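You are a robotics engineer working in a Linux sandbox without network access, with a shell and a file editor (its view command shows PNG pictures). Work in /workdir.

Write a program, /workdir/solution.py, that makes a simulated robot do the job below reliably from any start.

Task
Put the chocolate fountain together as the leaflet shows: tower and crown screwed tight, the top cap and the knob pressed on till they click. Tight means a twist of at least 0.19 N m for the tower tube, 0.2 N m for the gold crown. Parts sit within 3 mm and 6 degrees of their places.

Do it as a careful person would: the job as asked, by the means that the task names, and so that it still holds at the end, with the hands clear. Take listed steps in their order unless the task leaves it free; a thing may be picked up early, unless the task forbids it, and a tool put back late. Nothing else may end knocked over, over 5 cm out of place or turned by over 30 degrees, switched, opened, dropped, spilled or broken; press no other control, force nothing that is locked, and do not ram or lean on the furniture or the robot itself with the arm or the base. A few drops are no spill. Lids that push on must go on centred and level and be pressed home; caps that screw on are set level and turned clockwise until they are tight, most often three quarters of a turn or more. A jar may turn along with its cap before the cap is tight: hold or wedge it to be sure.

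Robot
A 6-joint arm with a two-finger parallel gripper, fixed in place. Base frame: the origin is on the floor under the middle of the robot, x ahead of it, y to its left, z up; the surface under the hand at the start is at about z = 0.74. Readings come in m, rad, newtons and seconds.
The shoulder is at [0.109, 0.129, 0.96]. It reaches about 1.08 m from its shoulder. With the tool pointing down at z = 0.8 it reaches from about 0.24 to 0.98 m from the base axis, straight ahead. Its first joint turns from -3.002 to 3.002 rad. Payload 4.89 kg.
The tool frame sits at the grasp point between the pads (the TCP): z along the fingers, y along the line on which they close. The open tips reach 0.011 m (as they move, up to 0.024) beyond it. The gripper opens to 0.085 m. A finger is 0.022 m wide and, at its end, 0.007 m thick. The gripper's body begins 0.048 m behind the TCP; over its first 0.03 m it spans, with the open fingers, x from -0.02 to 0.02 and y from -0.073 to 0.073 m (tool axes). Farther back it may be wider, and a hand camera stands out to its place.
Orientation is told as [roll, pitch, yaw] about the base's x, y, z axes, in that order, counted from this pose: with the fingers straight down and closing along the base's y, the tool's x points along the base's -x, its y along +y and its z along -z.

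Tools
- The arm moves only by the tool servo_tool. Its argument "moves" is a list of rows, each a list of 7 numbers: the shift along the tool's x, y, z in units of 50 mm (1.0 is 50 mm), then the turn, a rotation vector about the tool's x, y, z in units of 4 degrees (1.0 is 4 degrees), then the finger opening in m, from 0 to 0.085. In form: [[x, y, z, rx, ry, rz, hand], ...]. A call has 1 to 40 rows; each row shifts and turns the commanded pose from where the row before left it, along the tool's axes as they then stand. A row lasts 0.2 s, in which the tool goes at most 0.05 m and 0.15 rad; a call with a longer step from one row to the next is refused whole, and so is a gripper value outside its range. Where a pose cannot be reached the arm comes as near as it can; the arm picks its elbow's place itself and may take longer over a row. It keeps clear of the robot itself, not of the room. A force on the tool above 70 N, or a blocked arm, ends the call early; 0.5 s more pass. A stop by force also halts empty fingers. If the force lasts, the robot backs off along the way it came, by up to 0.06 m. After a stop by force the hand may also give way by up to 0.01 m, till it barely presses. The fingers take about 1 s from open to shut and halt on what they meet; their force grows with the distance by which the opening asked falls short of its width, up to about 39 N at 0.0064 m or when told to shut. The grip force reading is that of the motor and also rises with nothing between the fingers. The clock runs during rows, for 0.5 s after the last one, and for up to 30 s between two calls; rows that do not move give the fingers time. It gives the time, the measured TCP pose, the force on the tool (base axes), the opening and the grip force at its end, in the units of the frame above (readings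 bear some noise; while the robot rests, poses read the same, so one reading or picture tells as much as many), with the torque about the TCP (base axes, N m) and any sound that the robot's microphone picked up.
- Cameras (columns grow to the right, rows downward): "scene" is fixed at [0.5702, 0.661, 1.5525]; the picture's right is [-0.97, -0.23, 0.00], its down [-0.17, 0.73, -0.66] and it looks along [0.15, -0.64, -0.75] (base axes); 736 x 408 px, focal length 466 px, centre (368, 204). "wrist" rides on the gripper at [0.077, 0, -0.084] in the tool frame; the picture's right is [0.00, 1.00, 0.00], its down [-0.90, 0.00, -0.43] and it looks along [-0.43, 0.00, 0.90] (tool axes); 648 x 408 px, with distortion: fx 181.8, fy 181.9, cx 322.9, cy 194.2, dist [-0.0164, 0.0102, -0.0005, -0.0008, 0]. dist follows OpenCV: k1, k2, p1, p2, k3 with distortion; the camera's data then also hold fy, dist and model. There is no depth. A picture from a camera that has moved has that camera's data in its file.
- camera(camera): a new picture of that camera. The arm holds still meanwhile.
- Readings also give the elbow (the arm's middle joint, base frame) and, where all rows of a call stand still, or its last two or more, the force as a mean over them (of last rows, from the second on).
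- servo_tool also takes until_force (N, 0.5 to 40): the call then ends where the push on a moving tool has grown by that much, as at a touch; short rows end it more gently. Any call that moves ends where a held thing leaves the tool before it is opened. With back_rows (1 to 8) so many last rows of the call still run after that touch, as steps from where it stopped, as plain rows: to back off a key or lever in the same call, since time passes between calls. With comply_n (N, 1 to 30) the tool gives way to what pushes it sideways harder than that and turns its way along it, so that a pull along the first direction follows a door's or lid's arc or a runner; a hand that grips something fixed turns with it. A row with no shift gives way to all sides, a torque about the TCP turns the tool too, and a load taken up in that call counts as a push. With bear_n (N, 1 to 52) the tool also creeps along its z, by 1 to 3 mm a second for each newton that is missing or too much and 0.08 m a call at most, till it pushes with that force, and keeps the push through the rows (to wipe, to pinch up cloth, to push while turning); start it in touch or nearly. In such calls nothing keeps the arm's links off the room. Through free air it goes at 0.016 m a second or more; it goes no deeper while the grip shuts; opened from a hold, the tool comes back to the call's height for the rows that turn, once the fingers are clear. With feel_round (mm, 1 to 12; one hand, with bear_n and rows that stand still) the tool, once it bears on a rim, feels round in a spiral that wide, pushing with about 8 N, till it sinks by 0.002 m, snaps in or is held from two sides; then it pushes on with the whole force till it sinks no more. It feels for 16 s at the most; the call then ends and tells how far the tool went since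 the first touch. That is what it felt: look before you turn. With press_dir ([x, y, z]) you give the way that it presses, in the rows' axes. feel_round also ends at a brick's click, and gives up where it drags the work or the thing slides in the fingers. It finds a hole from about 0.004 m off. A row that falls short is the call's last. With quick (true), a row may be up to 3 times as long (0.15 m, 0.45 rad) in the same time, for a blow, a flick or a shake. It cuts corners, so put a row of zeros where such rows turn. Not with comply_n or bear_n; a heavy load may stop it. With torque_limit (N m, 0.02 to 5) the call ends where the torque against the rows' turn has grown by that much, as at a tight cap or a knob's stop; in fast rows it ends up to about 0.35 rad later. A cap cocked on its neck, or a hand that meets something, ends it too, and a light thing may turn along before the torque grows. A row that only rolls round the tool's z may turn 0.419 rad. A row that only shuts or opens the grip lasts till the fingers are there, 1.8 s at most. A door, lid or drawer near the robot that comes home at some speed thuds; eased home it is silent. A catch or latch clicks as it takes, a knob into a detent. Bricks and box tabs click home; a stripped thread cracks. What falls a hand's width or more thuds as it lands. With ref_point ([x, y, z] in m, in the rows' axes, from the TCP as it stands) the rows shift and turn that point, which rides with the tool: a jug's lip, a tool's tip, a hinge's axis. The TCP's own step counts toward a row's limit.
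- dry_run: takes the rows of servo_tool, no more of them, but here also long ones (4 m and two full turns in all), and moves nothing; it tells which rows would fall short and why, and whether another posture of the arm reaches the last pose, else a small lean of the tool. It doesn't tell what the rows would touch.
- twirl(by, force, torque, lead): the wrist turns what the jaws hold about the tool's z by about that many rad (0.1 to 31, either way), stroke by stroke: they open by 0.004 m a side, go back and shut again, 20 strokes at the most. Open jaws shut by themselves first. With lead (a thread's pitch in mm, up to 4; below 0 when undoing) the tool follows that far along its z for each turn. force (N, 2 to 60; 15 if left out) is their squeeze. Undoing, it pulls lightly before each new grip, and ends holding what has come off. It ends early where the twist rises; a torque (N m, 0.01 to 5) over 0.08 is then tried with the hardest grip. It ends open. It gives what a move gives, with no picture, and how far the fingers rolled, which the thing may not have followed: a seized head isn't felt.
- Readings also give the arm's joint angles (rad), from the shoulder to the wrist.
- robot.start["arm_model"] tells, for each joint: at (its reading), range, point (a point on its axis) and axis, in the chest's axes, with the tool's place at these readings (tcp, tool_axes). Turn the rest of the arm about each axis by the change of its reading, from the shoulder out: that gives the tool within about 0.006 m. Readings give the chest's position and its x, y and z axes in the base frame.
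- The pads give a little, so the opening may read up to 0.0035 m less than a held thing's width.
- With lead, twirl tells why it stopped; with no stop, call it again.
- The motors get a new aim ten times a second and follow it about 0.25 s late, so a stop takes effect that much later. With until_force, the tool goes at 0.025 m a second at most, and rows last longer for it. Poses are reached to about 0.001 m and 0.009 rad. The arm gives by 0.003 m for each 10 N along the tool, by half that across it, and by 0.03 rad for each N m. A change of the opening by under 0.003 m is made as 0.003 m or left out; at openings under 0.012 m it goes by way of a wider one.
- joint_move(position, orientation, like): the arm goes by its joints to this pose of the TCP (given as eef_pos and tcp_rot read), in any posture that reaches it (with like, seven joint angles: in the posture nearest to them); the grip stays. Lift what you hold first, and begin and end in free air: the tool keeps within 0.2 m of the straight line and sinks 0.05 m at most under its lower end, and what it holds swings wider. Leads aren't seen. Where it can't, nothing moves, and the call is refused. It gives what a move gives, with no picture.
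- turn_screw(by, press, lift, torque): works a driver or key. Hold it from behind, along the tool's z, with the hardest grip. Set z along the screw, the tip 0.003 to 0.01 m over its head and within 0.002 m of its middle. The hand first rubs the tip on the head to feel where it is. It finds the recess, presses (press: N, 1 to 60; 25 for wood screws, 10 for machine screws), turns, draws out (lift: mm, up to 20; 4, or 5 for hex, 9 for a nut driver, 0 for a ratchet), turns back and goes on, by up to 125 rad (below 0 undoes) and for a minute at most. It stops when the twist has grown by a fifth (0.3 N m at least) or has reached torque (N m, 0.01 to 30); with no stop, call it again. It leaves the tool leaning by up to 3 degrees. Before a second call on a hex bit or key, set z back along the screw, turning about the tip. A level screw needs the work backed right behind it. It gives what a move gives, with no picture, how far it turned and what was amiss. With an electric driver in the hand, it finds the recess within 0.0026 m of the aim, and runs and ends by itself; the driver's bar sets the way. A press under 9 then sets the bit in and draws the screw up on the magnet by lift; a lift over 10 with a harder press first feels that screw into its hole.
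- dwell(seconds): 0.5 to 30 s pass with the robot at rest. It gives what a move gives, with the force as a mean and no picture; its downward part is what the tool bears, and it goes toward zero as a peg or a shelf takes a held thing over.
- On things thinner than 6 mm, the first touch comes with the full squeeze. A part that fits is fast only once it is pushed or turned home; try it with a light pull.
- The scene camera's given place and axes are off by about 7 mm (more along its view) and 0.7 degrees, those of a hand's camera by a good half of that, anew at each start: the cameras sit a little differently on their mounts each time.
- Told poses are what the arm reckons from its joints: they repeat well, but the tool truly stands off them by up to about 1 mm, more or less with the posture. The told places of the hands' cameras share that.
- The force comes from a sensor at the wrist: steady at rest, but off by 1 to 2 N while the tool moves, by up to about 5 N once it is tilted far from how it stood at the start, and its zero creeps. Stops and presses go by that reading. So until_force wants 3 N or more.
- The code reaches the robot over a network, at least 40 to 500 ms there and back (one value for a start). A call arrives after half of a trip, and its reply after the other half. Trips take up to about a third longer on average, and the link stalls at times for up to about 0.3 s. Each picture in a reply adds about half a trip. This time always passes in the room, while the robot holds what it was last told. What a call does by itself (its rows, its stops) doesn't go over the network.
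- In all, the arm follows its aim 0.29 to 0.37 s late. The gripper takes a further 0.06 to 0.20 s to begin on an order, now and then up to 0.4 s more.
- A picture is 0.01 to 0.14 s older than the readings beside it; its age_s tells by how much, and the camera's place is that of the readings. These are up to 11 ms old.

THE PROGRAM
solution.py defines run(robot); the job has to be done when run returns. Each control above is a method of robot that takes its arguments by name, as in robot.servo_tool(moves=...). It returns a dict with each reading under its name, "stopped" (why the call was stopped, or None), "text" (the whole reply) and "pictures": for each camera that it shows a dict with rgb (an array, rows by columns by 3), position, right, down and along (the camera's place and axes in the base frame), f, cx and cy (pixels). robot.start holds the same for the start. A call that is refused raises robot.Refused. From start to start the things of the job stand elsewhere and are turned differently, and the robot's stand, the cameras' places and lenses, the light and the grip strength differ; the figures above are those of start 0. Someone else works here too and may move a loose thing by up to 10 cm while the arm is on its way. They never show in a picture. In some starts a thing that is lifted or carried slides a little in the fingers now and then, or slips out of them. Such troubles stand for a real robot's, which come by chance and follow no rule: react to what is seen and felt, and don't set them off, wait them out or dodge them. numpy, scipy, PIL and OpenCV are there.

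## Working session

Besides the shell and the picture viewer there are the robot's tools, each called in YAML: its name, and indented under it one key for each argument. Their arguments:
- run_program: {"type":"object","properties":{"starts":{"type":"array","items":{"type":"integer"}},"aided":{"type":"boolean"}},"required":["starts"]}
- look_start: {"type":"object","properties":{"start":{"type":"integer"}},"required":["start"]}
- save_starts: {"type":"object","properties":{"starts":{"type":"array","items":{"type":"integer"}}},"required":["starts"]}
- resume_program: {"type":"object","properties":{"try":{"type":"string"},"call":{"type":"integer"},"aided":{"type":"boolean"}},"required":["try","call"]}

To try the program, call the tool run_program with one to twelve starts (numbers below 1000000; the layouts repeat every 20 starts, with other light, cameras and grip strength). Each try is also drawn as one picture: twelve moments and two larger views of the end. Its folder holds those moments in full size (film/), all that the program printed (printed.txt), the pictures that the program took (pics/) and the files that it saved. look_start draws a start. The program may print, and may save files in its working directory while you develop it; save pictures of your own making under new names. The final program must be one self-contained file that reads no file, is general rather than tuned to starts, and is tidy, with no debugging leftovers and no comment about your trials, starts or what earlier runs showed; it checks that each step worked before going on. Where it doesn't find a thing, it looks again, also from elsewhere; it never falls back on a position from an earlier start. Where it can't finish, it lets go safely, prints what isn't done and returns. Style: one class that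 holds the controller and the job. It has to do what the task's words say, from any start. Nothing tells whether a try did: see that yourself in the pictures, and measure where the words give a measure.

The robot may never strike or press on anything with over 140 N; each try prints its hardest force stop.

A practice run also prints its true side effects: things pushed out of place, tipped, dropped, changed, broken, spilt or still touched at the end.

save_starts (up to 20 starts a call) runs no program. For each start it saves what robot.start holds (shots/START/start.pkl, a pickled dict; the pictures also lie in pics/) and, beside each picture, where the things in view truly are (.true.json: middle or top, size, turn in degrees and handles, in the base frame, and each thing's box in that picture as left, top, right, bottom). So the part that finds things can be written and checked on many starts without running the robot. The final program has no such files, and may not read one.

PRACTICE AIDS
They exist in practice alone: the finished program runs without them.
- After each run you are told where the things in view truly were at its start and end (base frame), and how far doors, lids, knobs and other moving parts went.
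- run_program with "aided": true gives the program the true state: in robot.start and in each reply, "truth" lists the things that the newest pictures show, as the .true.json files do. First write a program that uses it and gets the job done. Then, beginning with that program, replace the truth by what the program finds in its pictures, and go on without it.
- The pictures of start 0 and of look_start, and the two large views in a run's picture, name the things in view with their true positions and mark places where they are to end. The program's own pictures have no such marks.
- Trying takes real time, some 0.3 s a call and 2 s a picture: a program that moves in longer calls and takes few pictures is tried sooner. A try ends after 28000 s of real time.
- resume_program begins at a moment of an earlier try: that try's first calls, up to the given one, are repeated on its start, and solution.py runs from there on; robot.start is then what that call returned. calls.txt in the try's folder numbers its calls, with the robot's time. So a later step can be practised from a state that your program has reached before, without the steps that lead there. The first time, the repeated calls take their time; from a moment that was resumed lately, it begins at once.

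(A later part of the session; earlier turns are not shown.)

```bash
cd /workdir && sed -n 1,520p dev/fountain.py
```

```text
"""Puts the chocolate fountain together.

Everything is found by matching wire models to the edges in the pictures. Grasps, views and
routes are chosen from many candidates with a model of the arm and of what stands around.
Lengths are in metres, except in the tables of shapes, which are in millimetres.
"""
from itertools import product
from types import SimpleNamespace as Record

import cv2
import numpy as np
from scipy.spatial.transform import Rotation, Slerp

MM = 0.001
DEG = np.pi / 180
UP = np.array([0.0, 0.0, 1.0])
DOWNWARD = np.diag([-1.0, 1.0, -1.0])
TABLE = 0.74
OPEN = 0.085
HALF_PAD = 0.011
STANDOFF = 0.05
HOVER = 0.014
WORK_AREA = (0.26, 0.5)
KNOB_OFFSET = 0.128
PITCH = 0.003
TIGHT = 0.27

ARM_FOOT = np.array([0.06, 0.0])
UPPER_ARM, FOREARM, WRIST_SIDE, WRIST_AHEAD, TOOL = 0.425, 0.392, 0.134, 0.1, 0.242
JOINT_LOW = np.array([-2.9, -1.6, 0.2, -1.1, 0.45, -2.98])
JOINT_HIGH = np.array([2.9, 1.9, 2.7, 4.7, 2.7, 2.98])
LENS = np.array([0.077, 0.0, -0.084])

STANDING = [0.01, 0.01, 0.002, 1e-4, 1e-4, 0.05]
LOOSE = [0.01, 0.01, 0.006, 0.2, 0.2, 0.2]
EDGE_NOISE = 1.0
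CELL = 0.5 * MM
APRON = 60 * MM


def unit(v):
    return v / np.maximum(np.linalg.norm(v, axis=-1, keepdims=True), 1e-12)


def turn(vector):
    """Rotation matrices for rotation vectors of any leading shape."""
    vector = np.asarray(vector, float)
    return Rotation.from_rotvec(vector.reshape(-1, 3)).as_matrix().reshape(vector.shape + (3,))


def about(axis, angle):
    return turn(np.multiply.outer(angle, np.eye(3)['xyz'.index(axis)]))


def ramp(value, zero, one):
    return np.clip((value - zero) / (one - zero), 0, 1)


def angle_between(a, b):
    return np.arccos(np.clip(np.sum(unit(a) * unit(b), -1), -1, 1))


def shape(section, half_width=None, rims=(), faint=(), walls=(), lines=(), colour=None, spots=()):
    """A body: its section is turned about z, or drawn out along y by half_width each way.

    rims are circles (radius, height), walls are chains of (radius, height) that give
    silhouettes, lines are straight edges. The result holds a table of signed distances.
    """
    section = np.array(section, float) * MM
    outlines = [section] if half_width else [section, section * [-1, 1]]
    low = np.min(outlines, (0, 1)) - APRON
    size = np.ceil((np.max(outlines, (0, 1)) + APRON - low) / CELL).astype(int)
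    solid = np.zeros(size[::-1], np.uint8)
    for outline in outlines:
        cv2.fillPoly(solid, [np.round((outline - low) / CELL).astype(np.int32)], 1)
    inside = cv2.distanceTransform(solid, cv2.DIST_L2, 5)
    outside = cv2.distanceTransform(1 - solid, cv2.DIST_L2, 5)
    points, tangents, strips = [np.zeros((0, 3))], [np.zeros((0, 3))], [np.zeros((0, 4))]
    for radius, height in (*rims, *faint):
        a = np.linspace(0, 2 * np.pi, int(14 + radius * 0.9), endpoint=False)
        points.append(np.c_[radius * np.cos(a), radius * np.sin(a), height + 0 * a] * MM)
        tangents.append(np.c_[-np.sin(a), np.cos(a), 0 * a])
    for a, b in np.array(lines, float).reshape(-1, 2, 3):
        n = int(np.clip(np.linalg.norm(b - a) / 5, 3, 24))
        points.append((a + np.outer(np.arange(n) + 0.5, b - a) / n) * MM)
        tangents.append(np.tile(unit(b - a), (n, 1)))
    for chain in walls:
        for a, b in zip(np.array(chain[:-1], float), np.array(chain[1:], float)):
            n = int(np.ceil(np.linalg.norm(b - a) / 5))
            strips.append(np.c_[(a + np.outer(np.arange(n) + 0.5, b - a) / n) * MM, np.tile(unit(b - a), (n, 1))])
    half_width = half_width * MM if half_width else 0.0
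    chain = np.vstack([np.linspace(a, b, 1 + int(np.linalg.norm(b - a) / 0.02), endpoint=False)
                       for a, b in zip(section, np.roll(section, -1, 0))])
    skin = np.insert(chain, 1, 0, axis=1)
    if half_width:
        skin = skin + np.linspace(-half_width, half_width, 8)[:, None, None] * [0, 1, 0]
    else:
        skin = skin[skin[:, 0] >= section[:, 0].max() / 3] @ about('z', np.arange(12) * np.pi / 6)
    centre = (np.min(outlines, (0, 1)) + np.max(outlines, (0, 1))) / 2
    return Record(section=section, half_width=half_width, low=low, height=section[:, 1].max(),
                  distances=(outside - np.maximum(inside - 1, 0)) * CELL,
                  tops=np.where(solid.any(0), low[1] + (len(solid) - 1 - solid[::-1].argmax(0)) * CELL, -1),
                  middle=np.array([centre[0], 0, centre[1]]),
                  reach=np.hypot(np.linalg.norm(section - centre, axis=1).max(), half_width),
                  points=np.vstack(points), tangents=np.vstack(tangents), strips=np.vstack(strips),
                  plain=sum(map(len, points[:len(points) - len(faint)])), skin=skin.reshape(-1, 3), colour=colour, spots=np.reshape(spots, (-1, 3)) * MM)


def around(radius, height, count=10):
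    return [(radius * np.cos(a), radius * np.sin(a), height) for a in np.arange(count) * 2 * np.pi / count]


def loop(*corners):
    return [(a, b) for a, b in zip(corners, corners[1:] + corners[:1])]


def ring(bore, radius, height, colour):
    return shape([(bore, 0), (radius, 0), (radius, height), (bore, height)],
                 rims=[(bore, height), (radius, height)], faint=[(bore, 0), (radius, 0)],
                 walls=[[(radius, 0), (radius, height)]], colour=colour, spots=around((bore + radius) / 2, height * 0.7))


def tier(radius):
    dome = [(21.7 + (radius - 21.7) * r, h) for r, h in ((1, 1.3), (0.9, 8), (0.66, 15.5), (0.35, 20), (0, 22))]
    return shape(dome + [(21.7, 34), (17.25, 34), (17.25, 14), (19, 11), (radius - 15, 8), (radius - 3, 0), (radius, 0)],
                 rims=[(17.25, 34), (21.7, 34), (radius, 1.3)], faint=[(21.7, 22), (19, 11)],
                 walls=[dome + [(21.7, 34)]], colour='grey', spots=around(*dome[3]))


def board(length, width):
    x, y = length / 2, width / 2
    return shape([(-x, 0), (x, 0), (x, 8), (-x, 8)], y, lines=loop((-x, -y, 8), (x, -y, 8), (x, y, 8), (-x, y, 8)),
                 colour='blue', spots=list(product((8 - x, 0, x - 8), (8 - y, 0, y - 8), (8,))))


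FLIGHT = [(12 * np.sin(2 * np.pi * t), -12 * np.cos(2 * np.pi * t), 17.7 + 21 * t) for t in np.linspace(0, 7, 71)]
SHAPES = {
    'bowl': shape([(0, 0), (72, 0), (72, 50), (95.8, 96), (95.8, 98), (89, 98), (66, 60), (20.85, 60),
                   (20.85, 74), (18.4, 74), (18.4, 62), (0, 62)], rims=[(95.8, 98), (89, 98)]),
    'control box': shape([(-152, 0), (-60, 0), (-60, 32), (-152, 32)], 32,
                         lines=loop((-92, -32, 32), (-152, -32, 32), (-152, 32, 32), (-92, 32, 32))[:3],
                         colour='black', spots=list(product((-144, -132, -120), (-24, -12, 12, 24), (32,)))),
    'leaflet': shape([(0, 0), (193, 0), (145, 263), (142, 265)], 210,
                     lines=loop((0, -210, 1), (142, -210, 265), (142, 210, 265), (0, 210, 1)), colour='white',
                     spots=[(142 * k, y, 265 * k) for k in (0.04, 0.35, 0.65, 0.96) for y in (-200, -100, 0, 100, 200)]),
    'tier board': board(240, 220),
    'peg board': board(220, 200),
    'peg': shape([(0, 0), (13, 0), (13, 16), (0, 16)]),
    'pin': shape([(0, 0), (3, 0), (3, 9), (0, 9)], rims=[(3, 9)], faint=[(3, 0)], walls=[[(3, 0), (3, 9)]]),
    'auger': shape([(0, 0), (11.8, 0), (11.8, 165), (4, 166), (3, 178), (0, 178)], rims=[(11.7, 0), (11.7, 16.5)],
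                   lines=list(zip(FLIGHT, FLIGHT[1:])), walls=[[(11.7, 0), (11.7, 16.5)], [(3.8, 166), (3.4, 176)]],
                   colour='grey', spots=[(0, 0, h) for h in range(8, 170, 16)]),
    'tube': shape([(13.25, 0), (17, 0), (17, 54), (20.3, 54), (20.3, 58), (17, 58), (17, 169), (15, 172), (13.25, 172)],
                  rims=[(16.8, 169.5), (20.3, 54), (20.3, 58), (16.8, 0.3)], faint=[(13.25, 172), (13.25, 0)],
                  walls=[[(16.9, 0), (16.9, 54)], [(16.9, 58), (16.9, 169)]],
                  colour='grey', spots=[(0, 0, h) for h in range(6, 172, 16)]),
    'guard': ring(21.7, 25.1, 26, None),
    'spacer': ring(17.45, 20.7, 22, 'black'),
    'large tier': tier(65.75),
    'middle tier': tier(53.8),
    'small tier': tier(42.1),
    'crown': shape([(17.5, 0), (22.3, 0), (22.3, 22), (25.9, 22), (25.9, 26), (13.8, 26), (13.8, 16), (17.5, 16)],
                   rims=[(25.9, 26), (13.8, 26)], faint=[(22.3, 0), (13.8, 16)], walls=[[(22.3, 0), (22.3, 22)]],
                   colour='gold', spots=around(20, 24)),
    'cap': shape([(0, 6), (10, 6), (10, 0), (12, 0), (12, 7), (18.2, 7), (18.2, 9.5), (7.6, 9.5), (7.6, 25.5), (0, 25.5)],
                 rims=[(18.2, 9.2)], faint=[(7.6, 25.3), (10.25, 9.5), (12, 0), (10, 0), (18.2, 7)],
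                 walls=[[(7.6, 10), (7.6, 25)], [(12, 0), (12, 7)]], colour='white', spots=around(14.5, 10) + around(3, 26, 3)),
    'knob': shape([(0, 0), (13.8, 0), (13.1, 16.5), (11.5, 18.5), (0, 18.5)], rims=[(11.5, 18.5), (13.8, 0)],
                  faint=[(13.1, 16.5)], walls=[[(13.8, 0), (13.1, 16.5)]], colour='red', spots=around(8, 12)),
}


def part(kind, grips, seat, caught, mouth, sure, tilts):
    """How a part is handled.

    Each of its grips gives the radius that is pinched, the height of the pads' lowest edge and a cost.
    Over the base's foot, it first meets its place at the height mouth, has entered at caught and ends at
    seat. A close fit that scores sure or more is believed. It may rest at the given tilts, the usual one first.
    """
    return Record(kind=kind, grips=np.array(grips) * [MM, MM, 1], seat=seat * MM, caught=(caught - seat) * MM,
                  mouth=mouth * MM, sure=sure, tilts=np.array(tilts) * DEG)


TUBE_GRIPS = [(17, low, 0) for low in range(137, 64, -12)] + [(17, 149, 0.5), (17, 26, 1), (17, 4, 1)]
PARTS = {
    'auger': part('auger', [(12, 135, 0), (12, 100, 1), (12, 60, 1), (12, 20, 1)], 62, 68, 78, 0.28, (90, 73)),
    'tube': part('tube', TUBE_GRIPS, 68, 90, 240, 0.3, (92, 0)),
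    'guard': part('guard', [(25, 6, 0), (25, 15, 1)], 62, 67, 240, 0.45, (0, 90)),
    'large tier': part('large tier', [(21.7, 24, 0)], 106, 208, 240, 0.42, (0, 180)),
    'lower spacer': part('spacer', [(20.7, 6, 0), (20.7, 12, 1)], 140, 222, 240, 0.42, (0, 90)),
    'middle tier': part('middle tier', [(21.7, 24, 0)], 148, 208, 240, 0.42, (0, 180)),
    'upper spacer': part('spacer', [(20.7, 6, 0), (20.7, 12, 1)], 182, 222, 240, 0.42, (0, 90)),
    'small tier': part('small tier', [(21.7, 24, 0)], 190, 208, 240, 0.42, (0, 180)),
    'crown': part('crown', [(25.9, 11, 0), (25.9, 18, 1)], 230, 234, 240, 0.42, (0, 75, 180)),
    'cap': part('cap', [(7.6, 12, 0), (7.6, 17, 1), (18.2, -3, 1)], 246, 253, 250, 0.38, (0, 120)),
    'knob': part('knob', [(13.8, 5, 0), (13.8, 10, 1)], 33, 37, 46, 0.38, (0, 88, 180)),
}
RINGS = list(PARTS)[2:8]
SCREWED = ('tube', 'crown')
PRESSED = ('cap', 'knob')
SINK = {'tube': 0.006, 'crown': 0.006, 'cap': 0.002, 'knob': 0.002}
BASE = ['bowl', 'control box']
BOARDS = ['tier board', 'peg board']
PEGS = {'auger': ('tier board', [0.06, -0.075, 0.008]), 'tube': ('peg board', [0.06, 0.063, 0.008])}
SIDES = about('z', np.arange(48) * 7.5 * DEG)
POKES = np.array([(0, 0, 0)] + around(1.6, 0, 6) + around(3.2, 0, 12) + around(4.8, 0, 16))[:, :2] * MM


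def thing(kind, pos, rot=np.eye(3)):
    return Record(kind=kind, shape=SHAPES[kind], pos=np.array(pos, float), rot=np.array(rot, float))


def middle(body):
    return body.pos + body.rot @ body.shape.middle


def flipped(body):
    """A thing turned end for end."""
    return thing(body.kind, 2 * middle(body) - body.pos, body.rot @ about('x', np.pi))


def distance(body, points):
    """Signed distances from points to a thing."""
    form, local = body.shape, (points - body.pos) @ body.rot
    across = local[..., 0] if form.half_width else np.hypot(local[..., 0], local[..., 1])
    u, v = (across - form.low[0]) / CELL, (local[..., 2] - form.low[1]) / CELL
    rows, columns = form.distances.shape
    column, row = np.clip(u + 0.5, 0, columns - 1).astype(int), np.clip(v + 0.5, 0, rows - 1).astype(int)
    flat, beyond = form.distances[row, column], np.hypot(u - column, v - row) * CELL
    flat = np.where(beyond > CELL, np.hypot(flat, beyond), flat)
    if not form.half_width:
        return flat
    side = np.abs(local[..., 1]) - form.half_width
    return np.where((flat > 0) & (side > 0), np.hypot(flat, side), np.maximum(flat, side))


def vacant(places, bodies):
    """Whether places lie outside the footprints of the short ones among some things."""
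    free = np.ones(np.shape(places)[:-1], bool)
    for body in bodies:
        if body.kind not in PEGS:
            free &= np.linalg.norm((places - middle(body))[..., :2], axis=-1) > 0.8 * body.shape.section[:, 0].max()
    return free


def upright(rot):
    """The nearest turn at which a thing's axis points up."""
    return turn(unit(np.cross(rot[:, 2], UP)) * angle_between(rot[:, 2], UP)) @ rot


def heading(rot):
    return np.arctan2(rot[1, 0], rot[0, 0])


def finger_tip(opening):
    """How far the finger tips reach beyond the TCP."""
    return np.sqrt(0.0571 ** 2 - (opening / 2 - 0.0049) ** 2) - 0.032


def hand_balls(opening):
    """Balls (x, y, z, radius) that cover the hand, in the tool frame."""
    half, tip = opening / 2 / MM, finger_tip(opening) / MM
    swing = np.arcsin(37.6 / 57.1) - np.arcsin((half - 4.9) / 57.1)
    knuckle = np.array([30.6, -83]) + 31.8 * np.array([np.cos(swing - 0.13), np.sin(swing - 0.13)])
    joint, inner = np.array([half + 25.7, tip - 51]), np.array([half + 7.8, tip - 44.6])
    side = [(x * (11 - radius), half + radius, tip - z, radius) for x in (-1, 0, 1)
            for z, radius in ((3.5, 3.5), (7, 4.8), (12, 5.7), (19, 5.7), (26, 5.7), (33, 6))]
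    side += [(x, half + y, tip - z, 0) for x in (-11, 11) for y, z in ((1, 0), (6, 0), (1, 10), (9, 10), (1, 20), (9, 20))]
    for a, b, xs, radius, n in ((inner, joint, (-7, 7), 8, 3), (joint, knuckle, (-7, 7), 8, 5),
                                (knuckle, (30.6, -83), (0,), 10, 3), (inner, (12.7, -76.6), (-13, 0, 13), 7, 6)):
        side += [(x, y, z, radius) for x in xs for y, z in np.linspace(a, b, n)]
    side += [(x, 14, -64, 16) for x in (-4, 4)] + [(0, 12, -94, 30), (-43, 7, -95, 13), (-43, 7, -110, 13)]
    side += [(-55, 17, -84, 0)]
    side = np.array(side, float)
    middle = [(0, 0, -64, 17), (0, 0, -125, 40), (0, 0, -150, 40), (0, 0, -175, 42), (0, 0, -205, 46),
              (55, 0, -116, 12), (84, 0, -98, 23)]
    return np.vstack([side, side * [1, -1, 1, 1], middle]) * MM


class Unfinished(Exception):
    """A step of the job can't be done."""


class Slipped(Exception):
    """The held part has left the fingers."""


class Fountain:
    """Controller and job."""

    def __init__(self, robot):
        self.robot = robot
        self.shoulder = np.append(ARM_FOOT, robot.start['chest position'][2])
        self.opening = OPEN
        self.mount = np.zeros(6)
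        self.balance = np.ones(3)
        self.table = TABLE
        self.floor = TABLE + 0.19
        self.things = {}
        self.done = []
        self.mishaps = []
        self.slack = 0.0
        self.held = None
        self.clicked = False
        self.read(robot.start)

    # ------------------------------------------------------------------ arm model

    def forward(self, q):
        """TCP places and axes, and balls that cover the arm, for joint angles (..., 6)."""
        q = np.asarray(q, float)
        angles = np.moveaxis(q, -1, 0)[..., None]
        out = np.cos(angles[0]) * [1, 0, 0] + np.sin(angles[0]) * [0, 1, 0]
        left = np.cross(UP, out)

        def along(a):
            return np.sin(a) * out + np.cos(a) * UP

        pitch = angles[1] + angles[2] - angles[3]
        ahead = along(pitch + np.pi / 2)
        z = np.cos(angles[4]) * left - np.sin(angles[4]) * along(pitch)
        x = -np.cos(angles[5]) * ahead - np.sin(angles[5]) * np.cross(z, ahead)
        elbow = self.shoulder + UPPER_ARM * along(angles[1])
        wrist = elbow + FOREARM * along(angles[1] + angles[2])
        second = wrist + WRIST_SIDE * left
        third = second + WRIST_AHEAD * ahead
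        balls = [(elbow + (self.shoulder - elbow) * k / 8 + 0.138 * left, 0.062) for k in range(5)]
        balls += [(elbow + (wrist - elbow) * k / 12 + 0.007 * left, 0.062 if k < 3 else 0.047) for k in range(13)]
        balls += [(wrist + k * left, 0.048) for k in (-0.02, 0.04, 0.08)] + [(elbow + 0.07 * left, 0.065)]
        balls += [(second + k * ahead, 0.048) for k in (-0.025, 0.015, 0.055)]
        balls += [(third + k * z, 0.048) for k in (-0.025, 0.01)]
        return Record(pos=third + TOOL * z, rot=np.stack([x, np.cross(z, x), z], -1),
                      centres=np.stack([b[0] for b in balls], -2), radii=np.array([b[1] for b in balls]))

    def inverse(self, pos, rot):
        """Joint angles in the elbow-up posture for TCP poses; NaN where there are none."""
        z = rot[..., 2]
        third = pos - TOOL * z - self.shoulder
        with np.errstate(invalid='ignore'):
            q1 = np.arctan2(third[..., 1], third[..., 0]) - np.arcsin(WRIST_SIDE / np.hypot(third[..., 0], third[..., 1]))
            out = np.stack([np.cos(q1), np.sin(q1), 0 * q1], -1)
            q5 = np.arccos(np.clip(np.sum(z * np.cross(UP, out), -1), -1, 1))
            pitch = np.arctan2(-np.sum(z * out, -1), -z[..., 2] + 0 * q1)
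            ahead = np.cos(pitch)[..., None] * out - np.sin(pitch)[..., None] * UP
            wrist = third - WRIST_AHEAD * ahead
            a, b = np.sum(wrist * out, -1), wrist[..., 2]
            q3 = np.arccos((a * a + b * b - UPPER_ARM ** 2 - FOREARM ** 2) / (2 * UPPER_ARM * FOREARM))
        q2 = np.arctan2(a, b) - np.arctan2(FOREARM * np.sin(q3), UPPER_ARM + FOREARM * np.cos(q3))
        q6 = np.arctan2(-np.sum(rot[..., 0] * np.cross(z, ahead), -1), -np.sum(rot[..., 0] * ahead, -1))
        return np.stack([q1, q2, q3, q2 + q3 - pitch, q5, q6], -1)

    @staticmethod
    def allowed(q):
        pitch = q[..., 1] + q[..., 2] - q[..., 3]
        return np.all((q > JOINT_LOW) & (q < JOINT_HIGH), -1) & (pitch > -2.1) & (pitch < 1.1)

    def gaps(self, q, balls, skip=()):
        """The least gap, up to 5 cm, between the robot and its surroundings in each posture."""
        arm = self.forward(np.reshape(q, (-1, 6)))
        centres = np.concatenate([arm.pos[:, None] + balls[:, :3] @ arm.rot.transpose(0, 2, 1), arm.centres], 1)
        radii = np.concatenate([balls[:, 3], arm.radii])
        bottoms = centres[..., 2] - radii
        least = np.minimum(bottoms.min(1) - self.floor, 0.05)
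        for name, body in self.things.items():
            if name in skip:
                continue
            top = middle(body)[2] + (0.01 if 'board' in name else body.shape.reach)
            posture, ball = np.nonzero(bottoms < top + 0.05)
            near = np.linalg.norm(centres[posture, ball] - middle(body), axis=1) < body.shape.reach + radii[ball] + 0.05
            posture, ball = posture[near], ball[near]
            np.minimum.at(least, posture, distance(body, centres[posture, ball]) - radii[ball])
        return least.reshape(np.shape(q)[:-1]) + self.slack

    def room(self, pos, rot, balls, skip=()):
        """The gaps at TCP poses; -1 where the arm can't take the pose."""
        q = self.inverse(pos, np.broadcast_to(rot, pos.shape + (3,)))
        gaps, possible = np.full(q.shape[:-1], -1.0), self.allowed(q)
        if possible.any():
            gaps[possible] = self.gaps(q[possible], balls, skip)
        return gaps

    def moving_balls(self):
        """Balls on the hand and on what it holds, in the tool frame."""
        if not self.held:
            return hand_balls(self.opening)
        points = self.held.pos + self.held.shape.skin @ self.held.rot.T
        return np.vstack([hand_balls(self.width), np.c_[points, np.full(len(points), 0.002)]])

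    # ------------------------------------------------------------------ motion

    def read(self, reply):
        self.reply = reply
        self.pos = np.array(reply['eef_pos'], float)
        self.rot = Rotation.from_euler('xyz', reply['tcp_rot']).as_matrix() @ DOWNWARD
        self.joints = np.delete(np.array(reply['joint angles'], float), 2)
        self.width = float(reply['gripper_width'])
        self.force = np.array(reply['contact_force'], float)
        self.torque = np.array(reply['torque'], float)
        for line in reply.get('text', '').splitlines():
            if line.startswith('heard:'):
                self.clicked = ('snap' in line or 'click' in line or self.clicked) and 'pop' not in line

    def send(self, rows, **options):
        """Runs rows (shift, turn) at the present opening; tells whether all of them ran."""
        moves = [[*map(float, row[:3] / 0.05), *map(float, row[3:] / (4 * DEG)), float(self.opening)] for row in rows]
        self.read(self.robot.servo_tool(moves=moves, **options))
        if self.held and (self.width < 0.006 or 'left the tool' in str(self.reply['stopped'])):
            raise Slipped
        return not self.reply['stopped']

    def follow(self, pos, rot, step=0.045, swing=0.14, **options):
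        """Leads the TCP from where it is through the given poses, easing in and out."""
        pos = np.vstack([self.pos, pos])
        rot = Rotation.from_matrix(np.vstack([self.rot[None], np.reshape(rot, (-1, 3, 3))]))
        effort = np.maximum(np.linalg.norm(np.diff(pos, axis=0), axis=1) / step, (rot[:-1].inv() * rot[1:]).magnitude() / swing)
        marks = np.append(0, np.cumsum(effort + 1e-6))
        count = int(np.ceil(marks[-1] + (1 if marks[-1] > 0.5 else 0)))
        shares = np.ones(count)
        shares[[0, -1]] = 0.5
        stops = np.minimum(np.append(0, np.cumsum(shares)) / shares.sum(), 1) * marks[-1]
        places = np.stack([np.interp(stops, marks, c) for c in pos.T], 1)
        axes = Slerp(marks, rot)(stops)
        rows = np.c_[axes[:-1].inv().apply(np.diff(places, axis=0)), (axes[:-1].inv() * axes[1:]).as_rotvec()]
        return all(self.send(rows[i:i + 40], **options) for i in range(0, len(rows), 40))

    def move(self, pos, rot=None, **options):
        """A straight move; tells whether it ran to its end."""
        return self.follow([pos], [self.rot if rot is None else rot], **options)

    def settle(self, pos, rot):
        """Trims the pose until it is the wanted one."""
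        for _ in range(3):
            if np.linalg.norm(pos - self.pos) < 0.0005 and Rotation.from_matrix(self.rot.T @ rot).magnitude() < 0.006:
                break
            self.move(pos, rot)

    def detours(self, start, goal):
        """Chains of postures from start to goal: those over the top, the shortest first, and some wilder ones."""
        def raised(q):
            pose = self.forward(q)
            straight = self.inverse(pose.pos + np.outer([0.04, 0.1, 0.18], UP), np.tile(pose.rot, (3, 1, 1)))
            swung = [q + size * np.array(way) for size in (0.08, 0.18, 0.32, 0.5)
                     for way in ((0, -1, 0, -1, 0, 0), (0, -1.5, 0.65, -0.85, 0, 0))]
            return [q, *straight[self.allowed(straight)], *swung]

        chains = [[start, a, b, goal] for a, b in product(raised(start), raised(goal))]
        chains += [[start, via, via, goal] for share in (0.3, 0.5, 0.7) for via in raised(start + share * (goal - start))]
        chains = np.array(chains)
        lengths = np.linalg.norm(np.diff(self.forward(chains).pos, axis=1), axis=2).sum(1)
        lengths += 0.05 * np.abs(np.diff(chains, axis=1)).sum((1, 2))
        noise = np.random.default_rng(0).normal(size=chains.shape) * np.outer([0, 1, 1, 0], [0.15, 0.1, 0.15, 0.3, 0.3, 0.5])
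        return chains[np.argsort(lengths)], chains + noise

    def route(self, start, goal, balls):
        """Postures that lead from start to goal clear of everything, or None."""
        plain, wild = self.detours(start, goal)
        ends = self.gaps(np.array([start, goal]), balls)
        for margin, growth, chains in ((0.03, 0.15, plain), (0.012, 0.1, plain), (0.008, 0.04, np.vstack([plain, wild]))):
            for chain in chains:
                legs = [np.linspace(a, b, 1 + int(np.ceil(np.abs(b - a) @ [50, 45, 35, 16, 16, 8])))[1:]
                        for a, b in zip(chain, chain[1:])]
                path = np.vstack([start] + legs)
                if len(path) < 2 or not self.allowed(chain[1:] if self.allowed(start) else chain[2:]).all():
                    continue
                way = np.linalg.norm(self.forward(path).pos[:, None] - self.forward(path[[0, -1]]).pos, axis=2)
                needed = np.minimum(margin, (ends - 0.002 + growth * way).min(1))
                if (self.gaps(path[::4], balls) >= needed[::4]).all() and (self.gaps(path, balls) >= needed).all():
                    return path
        return None

    def travel(self, goal, opening=None):
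        """Goes to a posture round all that is in the way; tells whether it got there.

        Empty fingers take the given opening, on the way if there is room for that.
        """
        balls = self.moving_balls()
        if opening is not None and self.gaps(self.joints, hand_balls(opening)) > 0.005:
            self.opening = opening
            balls = np.vstack([balls, hand_balls(opening)]) if self.gaps(goal, balls) > 0.01 else hand_balls(opening)
        if np.abs(goal - self.joints).max() > 0.01:
            path = self.route(self.joints, goal, balls)
            if path is None:
                return False
            poses = self.forward(path[1:])
            arrived = self.follow(poses.pos, poses.rot, step=0.03 if self.held else 0.045)
            if not arrived or np.linalg.norm(self.pos - poses.pos[-1]) > 0.01:
                return False
        if opening is not None and abs(self.width - opening) > 0.003:
            self.grip(opening)
        return True

    def grip(self, opening):
        self.opening = float(np.clip(opening, 0, OPEN))
        self.send(np.zeros((1, 6)))

    # ------------------------------------------------------------------ pictures

    def view(self, picture, on_hand):
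        """A picture without distortion, with its camera's data and its edges."""
        lens = np.array([[picture['f'], 0, picture['cx']], [0, picture.get('fy', picture['f']), picture['cy']], [0, 0, 1]])
        rgb = np.array(picture['rgb'], np.float32)
        free = np.pad(np.ones((rgb.shape[0] - 2, rgb.shape[1] - 2), np.uint8), 1)
        if 'dist' in picture:
            maps = cv2.initUndistortRectifyMap(lens, np.array(picture['dist'], float), None, lens, rgb.shape[1::-1], cv2.CV_32FC1)
            rgb = cv2.remap(rgb, *maps, cv2.INTER_CUBIC, borderMode=cv2.BORDER_REPLICATE)
            free = cv2.remap(free, *maps, cv2.INTER_NEAREST)
            free[[0, -1]] = free[:, [0, -1]] = 0
        axes = np.array([picture['right'], picture['down'], picture['along']], float).T
        seen = Record(lens=lens, told_pos=np.array(picture['position'], float), on_hand=on_hand,
                      told_rot=Rotation.from_matrix(axes).as_matrix(), free=free, blurred={})
        if on_hand:
            balls = hand_balls(min(self.width, OPEN))
            eye, facing = self.eye(seen)
            local = (self.pos + balls[:, :3] @ self.rot.T - eye) @ facing
            for (x, y, z), radius in zip(local, balls[:, 3] + 0.0015):
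                if z > radius + 0.015:
                    centre = (lens @ [x / z, y / z, 1])[:2]
                    cv2.circle(seen.free, tuple(map(int, centre.round())), int(lens[0, 0] * radius * np.hypot(z, np.hypot(x, y) / 2) / z ** 2), 0, -1)
        seen.free = cv2.erode(seen.free, np.ones((5, 5), np.uint8))
        seen.rgb = cv2.GaussianBlur(rgb, (0, 0), 0.6) * (160 / np.percentile(rgb[::4, ::4][seen.free[::4, ::4] > 0], 75))
```

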